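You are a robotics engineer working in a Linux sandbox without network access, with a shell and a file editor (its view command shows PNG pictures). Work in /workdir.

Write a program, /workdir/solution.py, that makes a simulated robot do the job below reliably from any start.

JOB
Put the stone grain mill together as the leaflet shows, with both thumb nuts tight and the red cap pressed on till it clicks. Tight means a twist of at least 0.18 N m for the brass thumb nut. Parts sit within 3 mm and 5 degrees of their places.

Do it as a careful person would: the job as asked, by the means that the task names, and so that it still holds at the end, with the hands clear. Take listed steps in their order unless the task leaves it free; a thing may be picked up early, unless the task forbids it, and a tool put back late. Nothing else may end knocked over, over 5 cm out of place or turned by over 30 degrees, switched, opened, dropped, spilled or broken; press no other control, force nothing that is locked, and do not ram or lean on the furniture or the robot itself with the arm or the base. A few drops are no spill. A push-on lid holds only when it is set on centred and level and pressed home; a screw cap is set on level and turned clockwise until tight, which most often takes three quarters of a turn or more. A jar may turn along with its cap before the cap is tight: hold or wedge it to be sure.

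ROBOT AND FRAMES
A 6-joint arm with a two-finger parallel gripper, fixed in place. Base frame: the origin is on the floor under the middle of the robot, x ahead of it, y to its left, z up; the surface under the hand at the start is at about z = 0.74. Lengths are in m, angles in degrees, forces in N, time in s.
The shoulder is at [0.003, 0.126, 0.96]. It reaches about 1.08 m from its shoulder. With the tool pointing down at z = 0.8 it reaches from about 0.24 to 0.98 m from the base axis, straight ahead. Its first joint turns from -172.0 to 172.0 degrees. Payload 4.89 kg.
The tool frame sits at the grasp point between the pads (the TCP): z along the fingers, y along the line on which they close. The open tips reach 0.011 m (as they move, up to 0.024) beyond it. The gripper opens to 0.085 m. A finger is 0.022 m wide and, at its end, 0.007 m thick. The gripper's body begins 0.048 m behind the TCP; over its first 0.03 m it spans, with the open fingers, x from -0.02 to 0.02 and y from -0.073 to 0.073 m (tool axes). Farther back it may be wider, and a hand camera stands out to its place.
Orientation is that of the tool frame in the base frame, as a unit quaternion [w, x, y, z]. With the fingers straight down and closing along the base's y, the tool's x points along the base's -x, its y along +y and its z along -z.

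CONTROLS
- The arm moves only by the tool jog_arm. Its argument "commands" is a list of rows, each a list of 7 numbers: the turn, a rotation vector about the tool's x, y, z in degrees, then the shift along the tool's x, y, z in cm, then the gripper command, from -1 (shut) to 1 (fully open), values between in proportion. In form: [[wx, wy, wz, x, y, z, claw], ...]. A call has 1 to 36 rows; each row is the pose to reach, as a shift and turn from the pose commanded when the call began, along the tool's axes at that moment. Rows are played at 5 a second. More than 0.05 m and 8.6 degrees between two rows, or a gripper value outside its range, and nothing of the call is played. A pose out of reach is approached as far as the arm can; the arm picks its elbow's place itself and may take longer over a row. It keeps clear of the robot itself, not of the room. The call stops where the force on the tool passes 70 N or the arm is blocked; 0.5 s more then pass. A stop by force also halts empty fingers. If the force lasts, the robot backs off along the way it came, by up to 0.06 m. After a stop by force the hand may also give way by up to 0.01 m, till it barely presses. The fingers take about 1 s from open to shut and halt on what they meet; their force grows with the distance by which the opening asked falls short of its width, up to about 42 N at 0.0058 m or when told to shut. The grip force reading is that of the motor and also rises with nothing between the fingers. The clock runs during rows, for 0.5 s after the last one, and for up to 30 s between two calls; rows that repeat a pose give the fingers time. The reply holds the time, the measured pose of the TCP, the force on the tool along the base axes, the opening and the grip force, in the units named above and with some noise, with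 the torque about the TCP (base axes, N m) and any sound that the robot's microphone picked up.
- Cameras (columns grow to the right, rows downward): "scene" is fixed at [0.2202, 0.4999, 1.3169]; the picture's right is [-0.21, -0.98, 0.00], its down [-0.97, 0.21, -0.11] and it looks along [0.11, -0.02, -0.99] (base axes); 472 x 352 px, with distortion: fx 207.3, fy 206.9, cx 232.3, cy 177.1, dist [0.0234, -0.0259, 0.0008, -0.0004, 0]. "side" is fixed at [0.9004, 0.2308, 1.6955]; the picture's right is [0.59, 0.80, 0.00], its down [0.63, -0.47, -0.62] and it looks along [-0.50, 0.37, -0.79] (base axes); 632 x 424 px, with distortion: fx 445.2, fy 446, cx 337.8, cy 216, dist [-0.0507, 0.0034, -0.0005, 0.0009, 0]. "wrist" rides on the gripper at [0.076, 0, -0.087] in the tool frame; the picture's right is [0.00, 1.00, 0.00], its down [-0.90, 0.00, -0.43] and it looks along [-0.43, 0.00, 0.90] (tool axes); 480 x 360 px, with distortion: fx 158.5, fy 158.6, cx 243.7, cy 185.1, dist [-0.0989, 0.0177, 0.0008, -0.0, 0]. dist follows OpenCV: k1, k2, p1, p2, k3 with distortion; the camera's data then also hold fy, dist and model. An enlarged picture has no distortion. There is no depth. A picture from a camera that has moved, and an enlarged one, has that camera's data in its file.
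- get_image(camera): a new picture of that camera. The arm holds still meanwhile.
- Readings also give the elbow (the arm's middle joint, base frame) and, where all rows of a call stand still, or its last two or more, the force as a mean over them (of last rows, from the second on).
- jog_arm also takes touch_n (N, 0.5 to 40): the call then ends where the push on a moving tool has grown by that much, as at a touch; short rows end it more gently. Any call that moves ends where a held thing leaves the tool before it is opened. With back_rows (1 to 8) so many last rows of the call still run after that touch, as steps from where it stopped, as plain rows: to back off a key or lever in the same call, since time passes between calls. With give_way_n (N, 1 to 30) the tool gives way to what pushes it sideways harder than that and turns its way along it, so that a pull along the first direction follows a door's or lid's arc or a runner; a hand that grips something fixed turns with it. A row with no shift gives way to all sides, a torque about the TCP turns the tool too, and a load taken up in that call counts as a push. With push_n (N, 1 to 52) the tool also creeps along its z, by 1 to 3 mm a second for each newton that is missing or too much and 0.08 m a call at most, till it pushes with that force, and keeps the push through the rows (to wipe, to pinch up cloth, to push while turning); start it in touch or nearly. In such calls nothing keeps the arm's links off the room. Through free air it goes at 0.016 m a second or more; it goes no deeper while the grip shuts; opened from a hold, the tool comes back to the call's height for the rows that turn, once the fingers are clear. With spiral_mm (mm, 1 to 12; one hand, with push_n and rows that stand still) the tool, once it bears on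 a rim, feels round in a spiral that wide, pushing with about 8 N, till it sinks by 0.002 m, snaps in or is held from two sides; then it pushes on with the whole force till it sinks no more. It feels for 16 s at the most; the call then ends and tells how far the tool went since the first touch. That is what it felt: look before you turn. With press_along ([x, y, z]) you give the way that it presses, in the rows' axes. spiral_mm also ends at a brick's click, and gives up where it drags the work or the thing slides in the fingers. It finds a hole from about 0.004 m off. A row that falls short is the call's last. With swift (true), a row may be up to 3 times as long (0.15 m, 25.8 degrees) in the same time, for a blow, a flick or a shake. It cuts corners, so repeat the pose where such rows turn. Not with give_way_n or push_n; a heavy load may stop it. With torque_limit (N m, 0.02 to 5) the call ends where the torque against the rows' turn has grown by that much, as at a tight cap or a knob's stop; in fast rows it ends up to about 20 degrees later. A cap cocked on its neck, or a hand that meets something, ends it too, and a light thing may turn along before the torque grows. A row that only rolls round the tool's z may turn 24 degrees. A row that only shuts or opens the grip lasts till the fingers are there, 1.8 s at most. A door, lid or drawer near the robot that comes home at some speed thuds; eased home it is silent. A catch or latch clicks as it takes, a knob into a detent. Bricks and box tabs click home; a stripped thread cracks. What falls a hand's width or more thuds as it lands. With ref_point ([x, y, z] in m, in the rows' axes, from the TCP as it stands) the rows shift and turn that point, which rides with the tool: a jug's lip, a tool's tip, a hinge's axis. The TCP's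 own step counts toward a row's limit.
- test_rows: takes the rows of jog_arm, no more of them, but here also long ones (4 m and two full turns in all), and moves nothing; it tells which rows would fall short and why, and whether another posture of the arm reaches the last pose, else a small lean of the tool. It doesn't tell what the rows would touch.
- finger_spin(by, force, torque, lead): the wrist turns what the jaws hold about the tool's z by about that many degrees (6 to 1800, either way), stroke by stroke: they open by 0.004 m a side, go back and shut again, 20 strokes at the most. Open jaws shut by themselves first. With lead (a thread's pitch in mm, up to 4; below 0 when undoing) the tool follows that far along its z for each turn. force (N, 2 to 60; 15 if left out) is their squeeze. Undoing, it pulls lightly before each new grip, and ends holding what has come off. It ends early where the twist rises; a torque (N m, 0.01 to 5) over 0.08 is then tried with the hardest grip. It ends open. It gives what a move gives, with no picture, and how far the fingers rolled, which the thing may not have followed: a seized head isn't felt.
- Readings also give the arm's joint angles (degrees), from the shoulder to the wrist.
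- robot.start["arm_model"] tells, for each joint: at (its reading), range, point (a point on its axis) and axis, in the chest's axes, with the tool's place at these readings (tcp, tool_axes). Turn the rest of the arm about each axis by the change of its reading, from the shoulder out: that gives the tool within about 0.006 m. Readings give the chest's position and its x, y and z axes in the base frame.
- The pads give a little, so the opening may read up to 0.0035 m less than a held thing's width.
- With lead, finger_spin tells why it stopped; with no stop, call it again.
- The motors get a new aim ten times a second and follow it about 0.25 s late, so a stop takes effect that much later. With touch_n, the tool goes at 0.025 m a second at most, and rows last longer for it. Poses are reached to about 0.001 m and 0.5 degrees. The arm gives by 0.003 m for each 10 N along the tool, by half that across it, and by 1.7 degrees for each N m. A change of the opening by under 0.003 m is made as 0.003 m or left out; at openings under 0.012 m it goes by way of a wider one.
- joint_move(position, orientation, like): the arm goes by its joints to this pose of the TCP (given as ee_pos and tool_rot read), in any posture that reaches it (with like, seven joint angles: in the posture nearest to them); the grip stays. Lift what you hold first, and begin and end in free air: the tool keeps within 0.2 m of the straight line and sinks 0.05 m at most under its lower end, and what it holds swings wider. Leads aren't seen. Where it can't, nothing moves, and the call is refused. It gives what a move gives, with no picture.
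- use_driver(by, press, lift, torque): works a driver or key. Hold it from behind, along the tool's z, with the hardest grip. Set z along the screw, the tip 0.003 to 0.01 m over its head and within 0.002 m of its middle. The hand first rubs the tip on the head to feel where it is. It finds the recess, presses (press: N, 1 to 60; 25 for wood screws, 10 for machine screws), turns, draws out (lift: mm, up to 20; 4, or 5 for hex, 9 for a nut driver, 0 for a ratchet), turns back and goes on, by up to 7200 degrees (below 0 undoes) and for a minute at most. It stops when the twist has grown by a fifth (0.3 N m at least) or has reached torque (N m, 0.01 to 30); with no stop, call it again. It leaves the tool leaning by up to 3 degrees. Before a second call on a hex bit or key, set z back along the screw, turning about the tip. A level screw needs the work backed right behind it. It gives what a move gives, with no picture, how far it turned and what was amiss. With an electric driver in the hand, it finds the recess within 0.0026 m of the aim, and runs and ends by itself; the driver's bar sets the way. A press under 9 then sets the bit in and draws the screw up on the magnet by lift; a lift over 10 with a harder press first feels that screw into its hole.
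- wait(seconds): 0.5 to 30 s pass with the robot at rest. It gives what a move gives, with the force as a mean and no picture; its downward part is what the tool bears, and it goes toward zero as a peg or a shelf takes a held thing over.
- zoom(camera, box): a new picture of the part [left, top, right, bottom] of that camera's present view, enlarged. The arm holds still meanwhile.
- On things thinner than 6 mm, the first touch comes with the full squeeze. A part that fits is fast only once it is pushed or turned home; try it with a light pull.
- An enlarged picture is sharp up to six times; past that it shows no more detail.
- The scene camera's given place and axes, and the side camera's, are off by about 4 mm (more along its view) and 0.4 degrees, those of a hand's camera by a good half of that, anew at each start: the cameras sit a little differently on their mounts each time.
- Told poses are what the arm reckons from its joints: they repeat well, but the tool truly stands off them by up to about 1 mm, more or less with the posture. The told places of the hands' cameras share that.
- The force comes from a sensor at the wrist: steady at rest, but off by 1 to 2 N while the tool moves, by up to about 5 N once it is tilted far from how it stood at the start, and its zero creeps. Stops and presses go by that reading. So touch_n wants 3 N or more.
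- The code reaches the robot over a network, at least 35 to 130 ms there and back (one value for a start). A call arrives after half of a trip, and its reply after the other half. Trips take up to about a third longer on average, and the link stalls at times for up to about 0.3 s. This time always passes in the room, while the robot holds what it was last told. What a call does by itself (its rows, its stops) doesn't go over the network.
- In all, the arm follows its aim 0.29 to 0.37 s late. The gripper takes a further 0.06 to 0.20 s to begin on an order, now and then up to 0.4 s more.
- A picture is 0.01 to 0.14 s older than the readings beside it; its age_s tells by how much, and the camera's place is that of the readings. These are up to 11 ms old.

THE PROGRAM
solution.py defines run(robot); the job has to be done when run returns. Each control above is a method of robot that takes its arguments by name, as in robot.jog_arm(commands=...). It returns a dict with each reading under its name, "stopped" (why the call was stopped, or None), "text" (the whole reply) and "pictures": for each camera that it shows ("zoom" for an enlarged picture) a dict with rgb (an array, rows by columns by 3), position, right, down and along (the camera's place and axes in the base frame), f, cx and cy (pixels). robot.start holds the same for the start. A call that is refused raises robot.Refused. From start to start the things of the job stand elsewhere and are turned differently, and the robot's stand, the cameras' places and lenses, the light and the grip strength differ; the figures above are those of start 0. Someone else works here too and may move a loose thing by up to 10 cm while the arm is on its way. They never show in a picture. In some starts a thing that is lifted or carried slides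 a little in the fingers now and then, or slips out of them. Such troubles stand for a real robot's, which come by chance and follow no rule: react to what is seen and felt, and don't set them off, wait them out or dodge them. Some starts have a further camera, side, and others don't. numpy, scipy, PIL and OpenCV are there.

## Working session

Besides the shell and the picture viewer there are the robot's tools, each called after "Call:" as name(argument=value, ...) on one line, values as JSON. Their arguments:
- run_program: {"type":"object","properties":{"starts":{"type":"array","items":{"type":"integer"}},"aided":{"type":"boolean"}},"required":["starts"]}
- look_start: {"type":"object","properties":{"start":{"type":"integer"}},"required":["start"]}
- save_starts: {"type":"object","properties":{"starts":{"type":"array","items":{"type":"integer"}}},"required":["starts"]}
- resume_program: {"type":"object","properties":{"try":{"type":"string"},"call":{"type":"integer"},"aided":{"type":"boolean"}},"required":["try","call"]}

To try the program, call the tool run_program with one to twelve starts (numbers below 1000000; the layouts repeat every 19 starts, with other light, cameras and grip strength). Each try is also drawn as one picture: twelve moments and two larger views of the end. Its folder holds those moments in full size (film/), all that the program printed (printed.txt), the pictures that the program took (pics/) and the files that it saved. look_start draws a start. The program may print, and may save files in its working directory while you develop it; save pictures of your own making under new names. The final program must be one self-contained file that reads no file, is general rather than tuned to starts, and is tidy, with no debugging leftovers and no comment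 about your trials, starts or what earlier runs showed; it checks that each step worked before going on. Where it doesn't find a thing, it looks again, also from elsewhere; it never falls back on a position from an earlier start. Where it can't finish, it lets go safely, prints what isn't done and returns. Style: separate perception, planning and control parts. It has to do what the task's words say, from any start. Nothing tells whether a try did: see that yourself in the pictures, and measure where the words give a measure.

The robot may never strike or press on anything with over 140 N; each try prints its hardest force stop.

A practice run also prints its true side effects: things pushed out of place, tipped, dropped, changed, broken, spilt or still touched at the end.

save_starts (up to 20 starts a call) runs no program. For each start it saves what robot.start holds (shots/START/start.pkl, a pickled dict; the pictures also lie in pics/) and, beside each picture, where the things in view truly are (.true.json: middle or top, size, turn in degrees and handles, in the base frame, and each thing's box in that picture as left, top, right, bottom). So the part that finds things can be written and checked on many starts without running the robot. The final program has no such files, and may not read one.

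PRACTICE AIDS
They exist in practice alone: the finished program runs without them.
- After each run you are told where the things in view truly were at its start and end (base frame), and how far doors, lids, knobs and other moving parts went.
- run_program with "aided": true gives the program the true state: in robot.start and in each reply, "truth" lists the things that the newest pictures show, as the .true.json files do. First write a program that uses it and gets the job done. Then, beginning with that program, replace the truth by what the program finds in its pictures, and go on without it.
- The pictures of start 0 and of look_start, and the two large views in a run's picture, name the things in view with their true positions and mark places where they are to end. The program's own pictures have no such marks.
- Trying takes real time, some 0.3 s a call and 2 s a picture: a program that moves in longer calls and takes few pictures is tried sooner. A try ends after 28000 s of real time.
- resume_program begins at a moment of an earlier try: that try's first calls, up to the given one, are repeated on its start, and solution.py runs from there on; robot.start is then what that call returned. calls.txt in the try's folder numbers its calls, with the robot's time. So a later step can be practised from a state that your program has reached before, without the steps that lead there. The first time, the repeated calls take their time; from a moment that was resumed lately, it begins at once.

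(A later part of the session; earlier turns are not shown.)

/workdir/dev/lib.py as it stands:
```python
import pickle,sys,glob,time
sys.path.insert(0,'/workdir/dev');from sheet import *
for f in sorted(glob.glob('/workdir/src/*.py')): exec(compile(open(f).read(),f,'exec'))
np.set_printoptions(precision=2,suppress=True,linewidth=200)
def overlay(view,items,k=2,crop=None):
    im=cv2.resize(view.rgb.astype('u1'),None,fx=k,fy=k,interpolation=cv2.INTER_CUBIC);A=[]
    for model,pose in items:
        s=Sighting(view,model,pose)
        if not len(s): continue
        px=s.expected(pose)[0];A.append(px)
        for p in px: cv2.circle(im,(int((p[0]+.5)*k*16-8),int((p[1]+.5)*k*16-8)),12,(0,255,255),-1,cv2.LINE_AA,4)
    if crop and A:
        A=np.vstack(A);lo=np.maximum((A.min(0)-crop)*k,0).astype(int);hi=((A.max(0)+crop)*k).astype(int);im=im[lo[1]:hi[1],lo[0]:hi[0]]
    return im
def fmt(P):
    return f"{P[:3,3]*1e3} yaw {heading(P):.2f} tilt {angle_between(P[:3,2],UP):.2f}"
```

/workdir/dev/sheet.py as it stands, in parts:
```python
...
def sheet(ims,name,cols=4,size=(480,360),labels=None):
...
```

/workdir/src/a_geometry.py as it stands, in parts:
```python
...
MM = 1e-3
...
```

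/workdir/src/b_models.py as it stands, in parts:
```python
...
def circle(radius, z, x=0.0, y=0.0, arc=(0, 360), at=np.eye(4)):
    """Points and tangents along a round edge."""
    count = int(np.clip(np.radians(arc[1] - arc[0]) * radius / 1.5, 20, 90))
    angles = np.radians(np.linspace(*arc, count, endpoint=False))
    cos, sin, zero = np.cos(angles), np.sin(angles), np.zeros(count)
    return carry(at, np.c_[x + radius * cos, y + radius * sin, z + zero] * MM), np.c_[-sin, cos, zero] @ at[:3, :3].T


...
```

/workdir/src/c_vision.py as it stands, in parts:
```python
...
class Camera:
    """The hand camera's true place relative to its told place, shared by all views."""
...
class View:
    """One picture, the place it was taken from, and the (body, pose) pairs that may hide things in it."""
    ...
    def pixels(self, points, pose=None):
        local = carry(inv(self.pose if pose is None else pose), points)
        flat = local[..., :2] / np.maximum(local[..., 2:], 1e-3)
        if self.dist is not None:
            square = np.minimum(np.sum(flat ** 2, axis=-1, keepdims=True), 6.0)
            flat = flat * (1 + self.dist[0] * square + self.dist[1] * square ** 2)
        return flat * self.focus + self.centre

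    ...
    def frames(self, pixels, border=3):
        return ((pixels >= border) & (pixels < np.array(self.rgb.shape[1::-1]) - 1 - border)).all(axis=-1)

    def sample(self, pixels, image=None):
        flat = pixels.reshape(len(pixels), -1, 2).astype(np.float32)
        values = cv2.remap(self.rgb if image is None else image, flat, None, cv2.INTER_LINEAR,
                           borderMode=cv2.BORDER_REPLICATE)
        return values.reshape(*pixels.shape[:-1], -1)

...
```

View /workdir/m2.png

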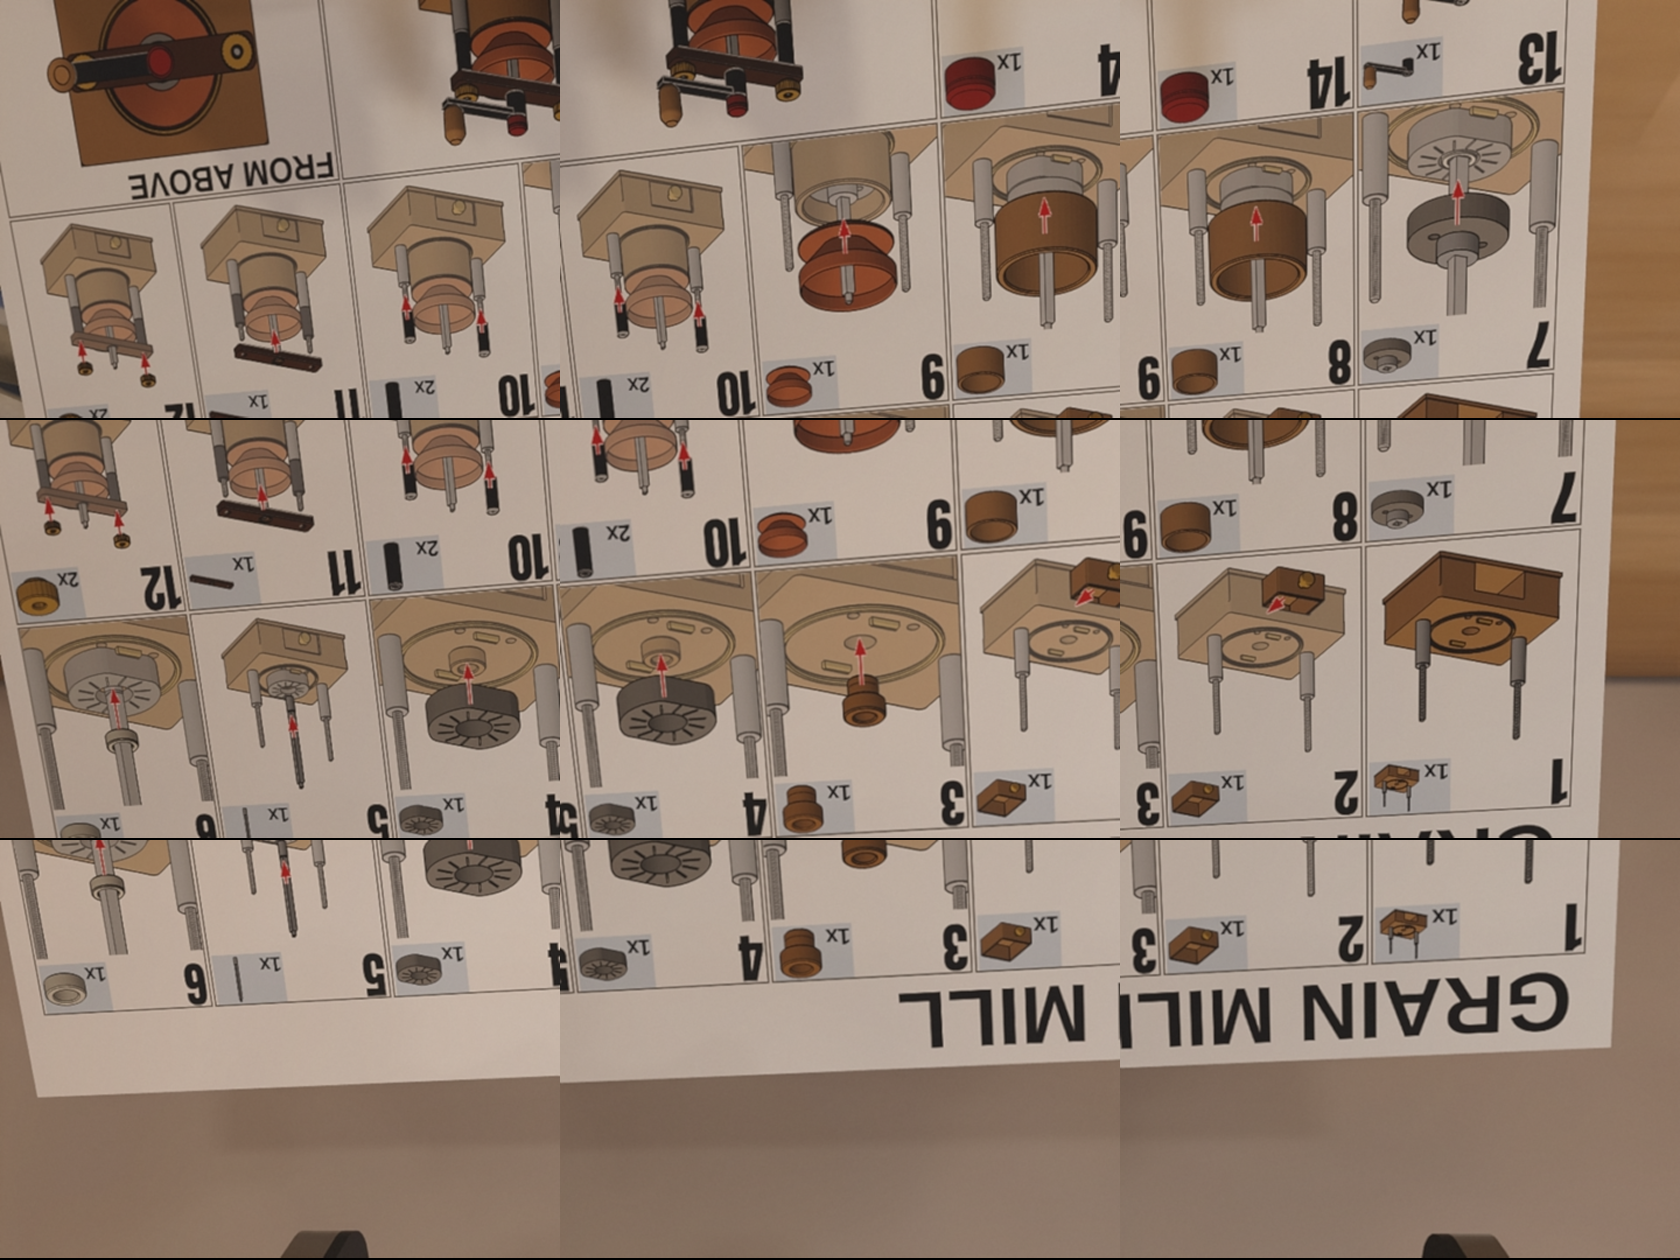

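View /workdir/m1.png

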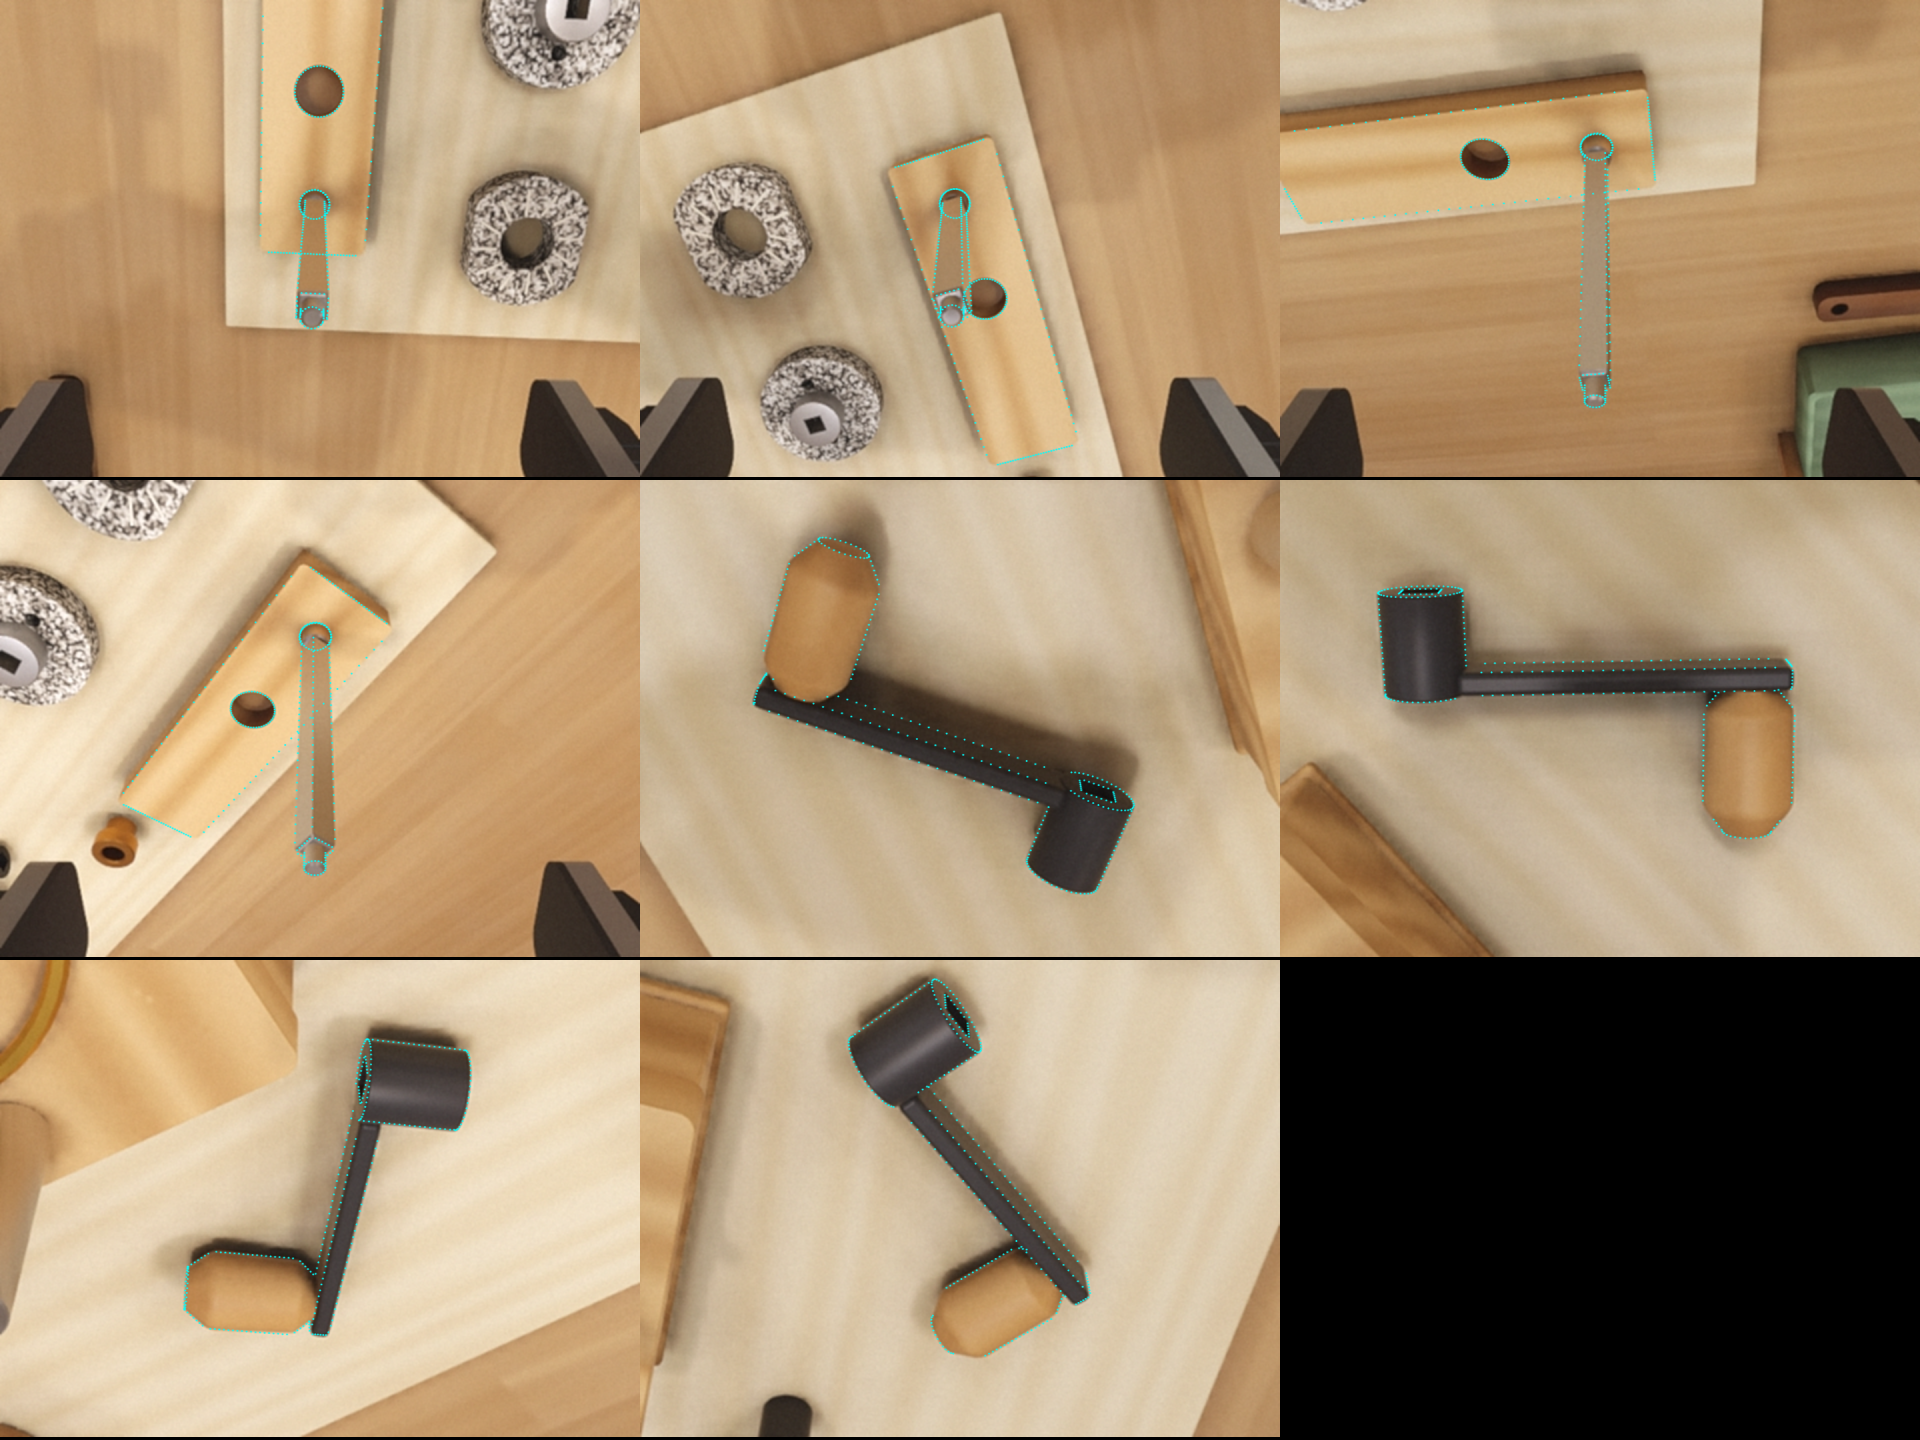

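```bash
cd /workdir
cat > dev/t_board.py <<'E'
exec(open('/workdir/dev/lib.py').read())
cam=Camera()
ims=[]
for s in (2,4,6,13):
    S=pickle.load(open(f'runs/006_start{s}/survey.pkl','rb'))
    sp=[t for t in S['T'] if t['name']=='steel spindle'][0]['centre']
    v=View(S['P'][0],cam);print(s,sp,v.eye)
    a,b=np.meshgrid(np.arange(-200,950,1.25),np.arange(350,-400,-1.25))
    X=np.stack([a*MM+sp[0],b*MM+sp[1],a*0+0.752],-1)
    acc=None
    for p in S['P']:
        v=View(p,cam);px=v.pixels(X);im=v.sample(px);m=v.frames(px)[...,None]
        acc=im*m if acc is None else np.where(m,im,acc)
    im=acc.astype('u1').copy()
    for x in range(-200,950,50):
        for y in range(-400,350,50): cv2.circle(im,(int((x+200)/1.25),int((350-y)/1.25)),1,(0,0,255) if x%200 or y%200 else (0,255,0),-1)
    ims.append(im)
sheet(ims,'m1.png',cols=2,size=(920,600))
E
python3 dev/t_board.py
```

```text
2 [-0.008, 0.62, 0.84] [0.38 0.48 1.29]
4 [0.142, 0.62, 0.84] [0.38 0.48 1.29]
6 [0.192, 0.57, 0.84] [0.38 0.49 1.29]
13 [-0.008, 0.62, 0.84] [0.38 0.48 1.29]
```

View /workdir/m1.png

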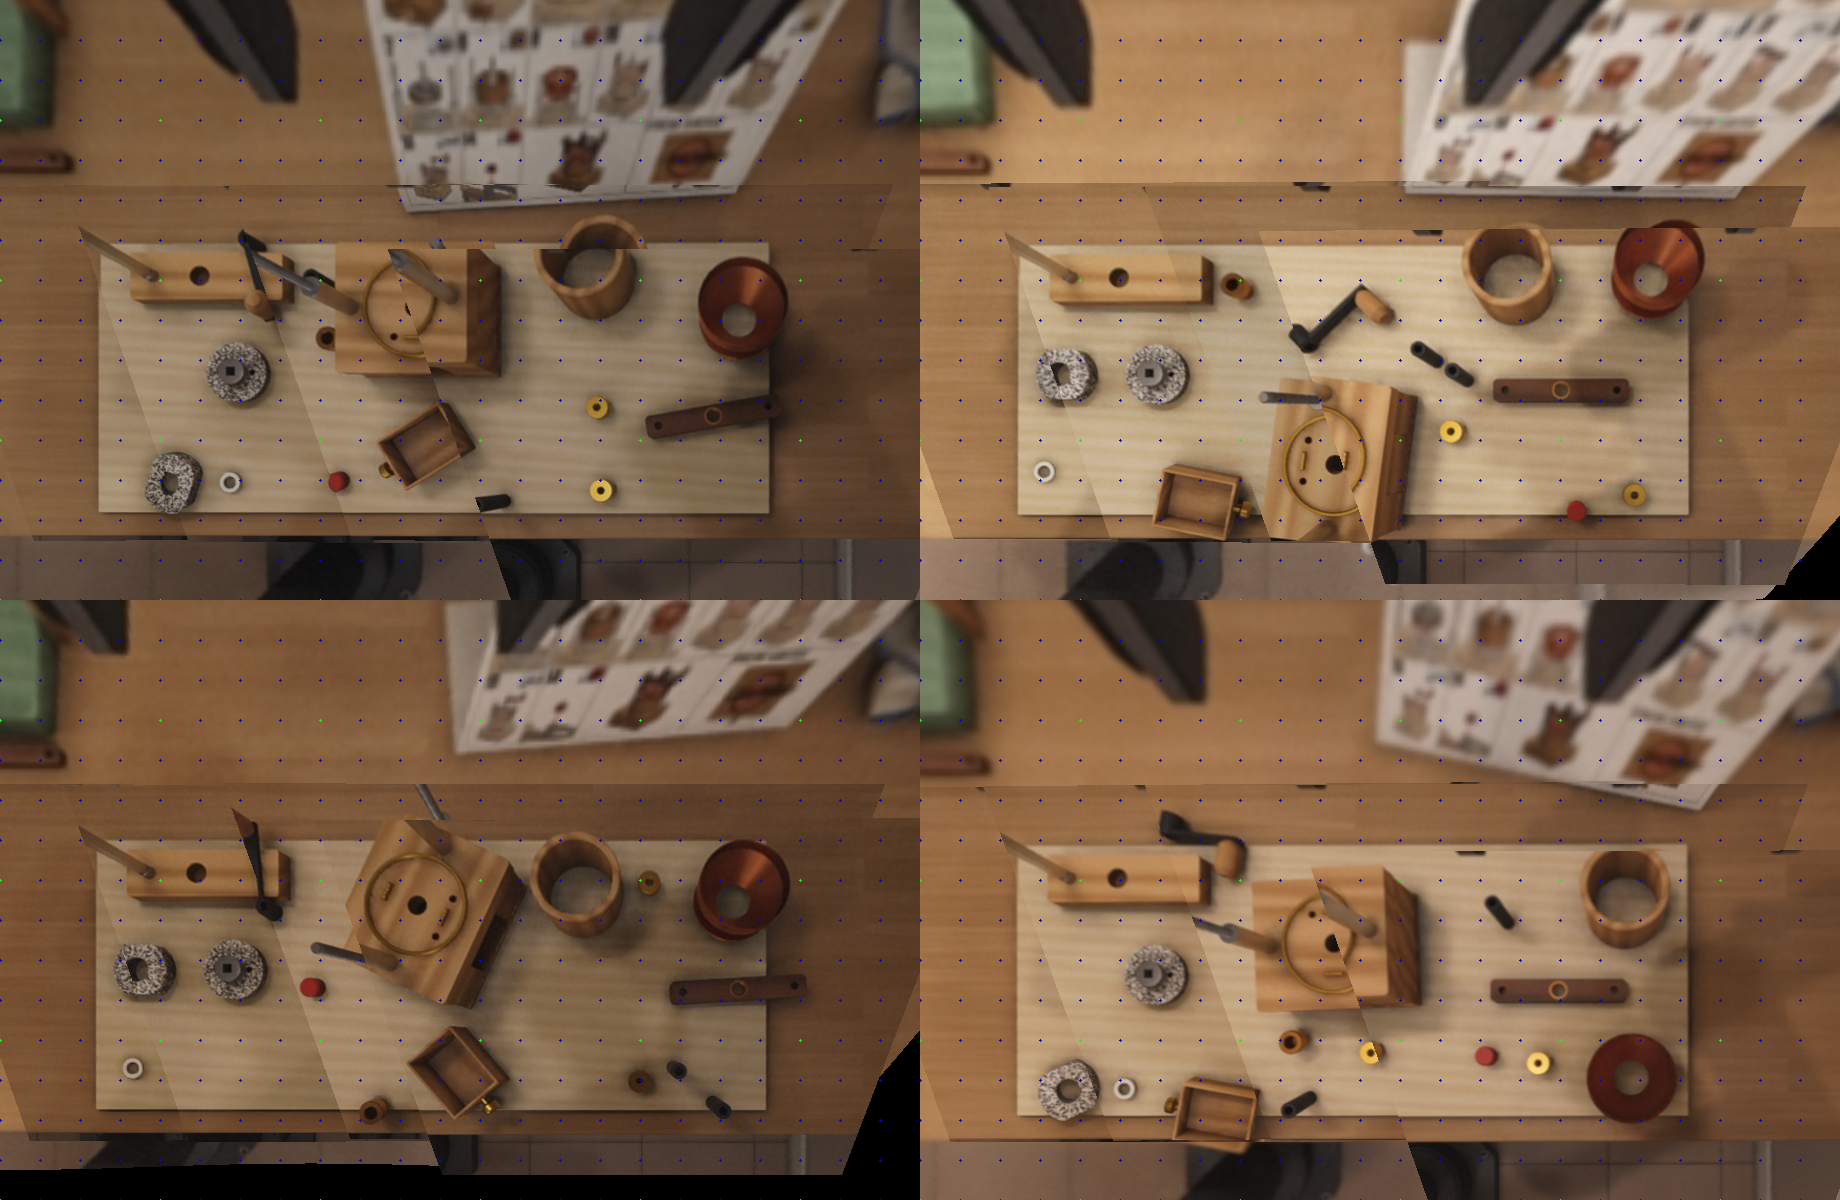

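```bash
cd /workdir; cat > dev/truths.py <<'E'
import re,ast,numpy as np
def truths():
    T={}
    for l in open('/workdir/all_truth.txt'):
        if l.startswith('START'): s=int(l.split()[1]);T[s]=[];continue
        m=re.match(r'\s+(.*?) (\[.*?\]) (\[.*?\]) (\S+) (\S+) (\[.*?\])',l)
        T[s].append(dict(name=m[1],centre=ast.literal_eval(m[2]),size=ast.literal_eval(m[3]),yaw=float(m[4]),tilt=float(m[5]),foot_top_z=ast.literal_eval(m[6])))
    return T
E
python3 - <<'E'
import sys;sys.path.insert(0,'dev');from truths import *
for s,T in truths().items():
    g={t['name']:t for t in T};sp=np.array(g['steel spindle']['centre'][:2]);st=g['beech mill stand'];c=np.array(st['centre'][:2])-sp
    a=np.radians(st['yaw']);d=np.array([np.sin(a),-np.cos(a)]);x=np.array([np.cos(a),np.sin(a)])
    pts=[c+d*.176,c+d*.157+x*.035,c+d*.157-x*.035]
    cr=g['black crank']
    print(s,'spindle',sp,'stand',np.round(c*1e3),st['yaw'],'r',round(np.hypot(st['centre'][0]-.06,st['centre'][1]),2),'end y',round(max(p[1] for p in pts)*1e3),round(min(p[1] for p in pts)*1e3),'crank',np.round((np.array(cr['centre'][:2])-sp)*1e3),cr['yaw'],cr['tilt'],cr['foot_top_z'],[ (t['name'],t['tilt'],t['foot_top_z']) for t in T if (t['tilt'] or t['foot_top_z'][0]!=.752) and t['name'] not in('black crank','steel spindle')])
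E
python3 - <<'E'
import sys;sys.path.insert(0,'/workdir/dev');from sheet import *
import pickle
ims=[]
for s in range(19):
    S=pickle.load(open(f'/workdir/shots/{s}/start.pkl','rb'));ims.append(S['pictures']['wrist']['rgb'][:260])
sheet(ims,'/workdir/m1.png',cols=4,size=(480,260),labels=list(range(19)))
E
```

```text
0 spindle [-0.008  0.62 ] stand [ 377. -126.] 177.0 r 0.58 end y 50 29 crank [102.   0.] 0.0 3.0 [0.752, 0.826] []
1 spindle [0.092 0.72 ] stand [380. -49.] -88.0 r 0.79 end y -20 -89 crank [102.   0.] 0.0 3.0 [0.752, 0.826] []
2 spindle [-0.008  0.62 ] stand [338. -50.] 0.0 r 0.63 end y -207 -226 crank [128.  -2.] -74.0 0.0 [0.752, 0.822] []
3 spindle [-0.008  0.77 ] stand [319. -59.] -10.0 r 0.75 end y -208 -232 crank [102.   0.] 0.0 3.0 [0.752, 0.826] []
4 spindle [0.142 0.62 ] stand [ 340. -216.] -97.0 r 0.58 end y -162 -232 crank [329. -55.] 45.0 87.0 [0.749, 0.78] []
5 spindle [0.092 0.62 ] stand [338. -50.] 0.0 r 0.68 end y -207 -226 crank [ 177. -188.] -97.0 87.0 [0.749, 0.78] []
6 spindle [0.192 0.57 ] stand [361. -58.] 65.0 r 0.71 end y -93 -156 crank [137.   3.] 95.0 0.0 [0.752, 0.822] []
7 spindle [-0.008  0.57 ] stand [290.  14.] -172.0 r 0.62 end y 188 165 crank [102.   0.] 0.0 3.0 [0.752, 0.826] []
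8 spindle [-0.008  0.67 ] stand [369. -49.] 86.0 r 0.69 end y -25 -95 crank [195. -36.] 102.0 87.0 [0.749, 0.78] []
9 spindle [0.042 0.77 ] stand [313. -50.] -94.0 r 0.78 end y -4 -74 crank [102.   0.] 0.0 3.0 [0.752, 0.826] []
10 spindle [0.142 0.77 ] stand [361. -37.] 11.0 r 0.86 end y -184 -210 crank [102.   0.] 0.0 3.0 [0.752, 0.826] []
11 spindle [0.142 0.72 ] stand [263. -70.] 178.0 r 0.74 end y 106 86 crank [ 283. -194.] -167.0 87.0 [0.749, 0.78] []
12 spindle [-0.008  0.77 ] stand [275.  18.] -4.0 r 0.81 end y -136 -158 crank [ 177. -150.] -94.0 87.0 [0.749, 0.78] []
13 spindle [-0.008  0.62 ] stand [340. -86.] -178.0 r 0.6 end y 90 70 crank [152.  46.] -9.0 87.0 [0.737, 0.78] []
14 spindle [-0.008  0.72 ] stand [280. -12.] 13.0 r 0.74 end y -157 -183 crank [102.   0.] 0.0 3.0 [0.752, 0.826] []
15 spindle [0.042 0.67 ] stand [338. -50.] 0.0 r 0.7 end y -207 -226 crank [117.   6.] -92.0 0.0 [0.752, 0.821] []
16 spindle [0.042 0.67 ] stand [338. -50.] 0.0 r 0.7 end y -207 -226 crank [102.   0.] 0.0 3.0 [0.752, 0.826] []
17 spindle [-0.008  0.72 ] stand [268. -86.] -179.0 r 0.66 end y 90 70 crank [102.   0.] 0.0 3.0 [0.752, 0.826] []
18 spindle [0.042 0.77 ] stand [361. -90.] 22.0 r 0.76 end y -222 -253 crank [217. -39.] 132.0 87.0 [0.749, 0.78] []
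```

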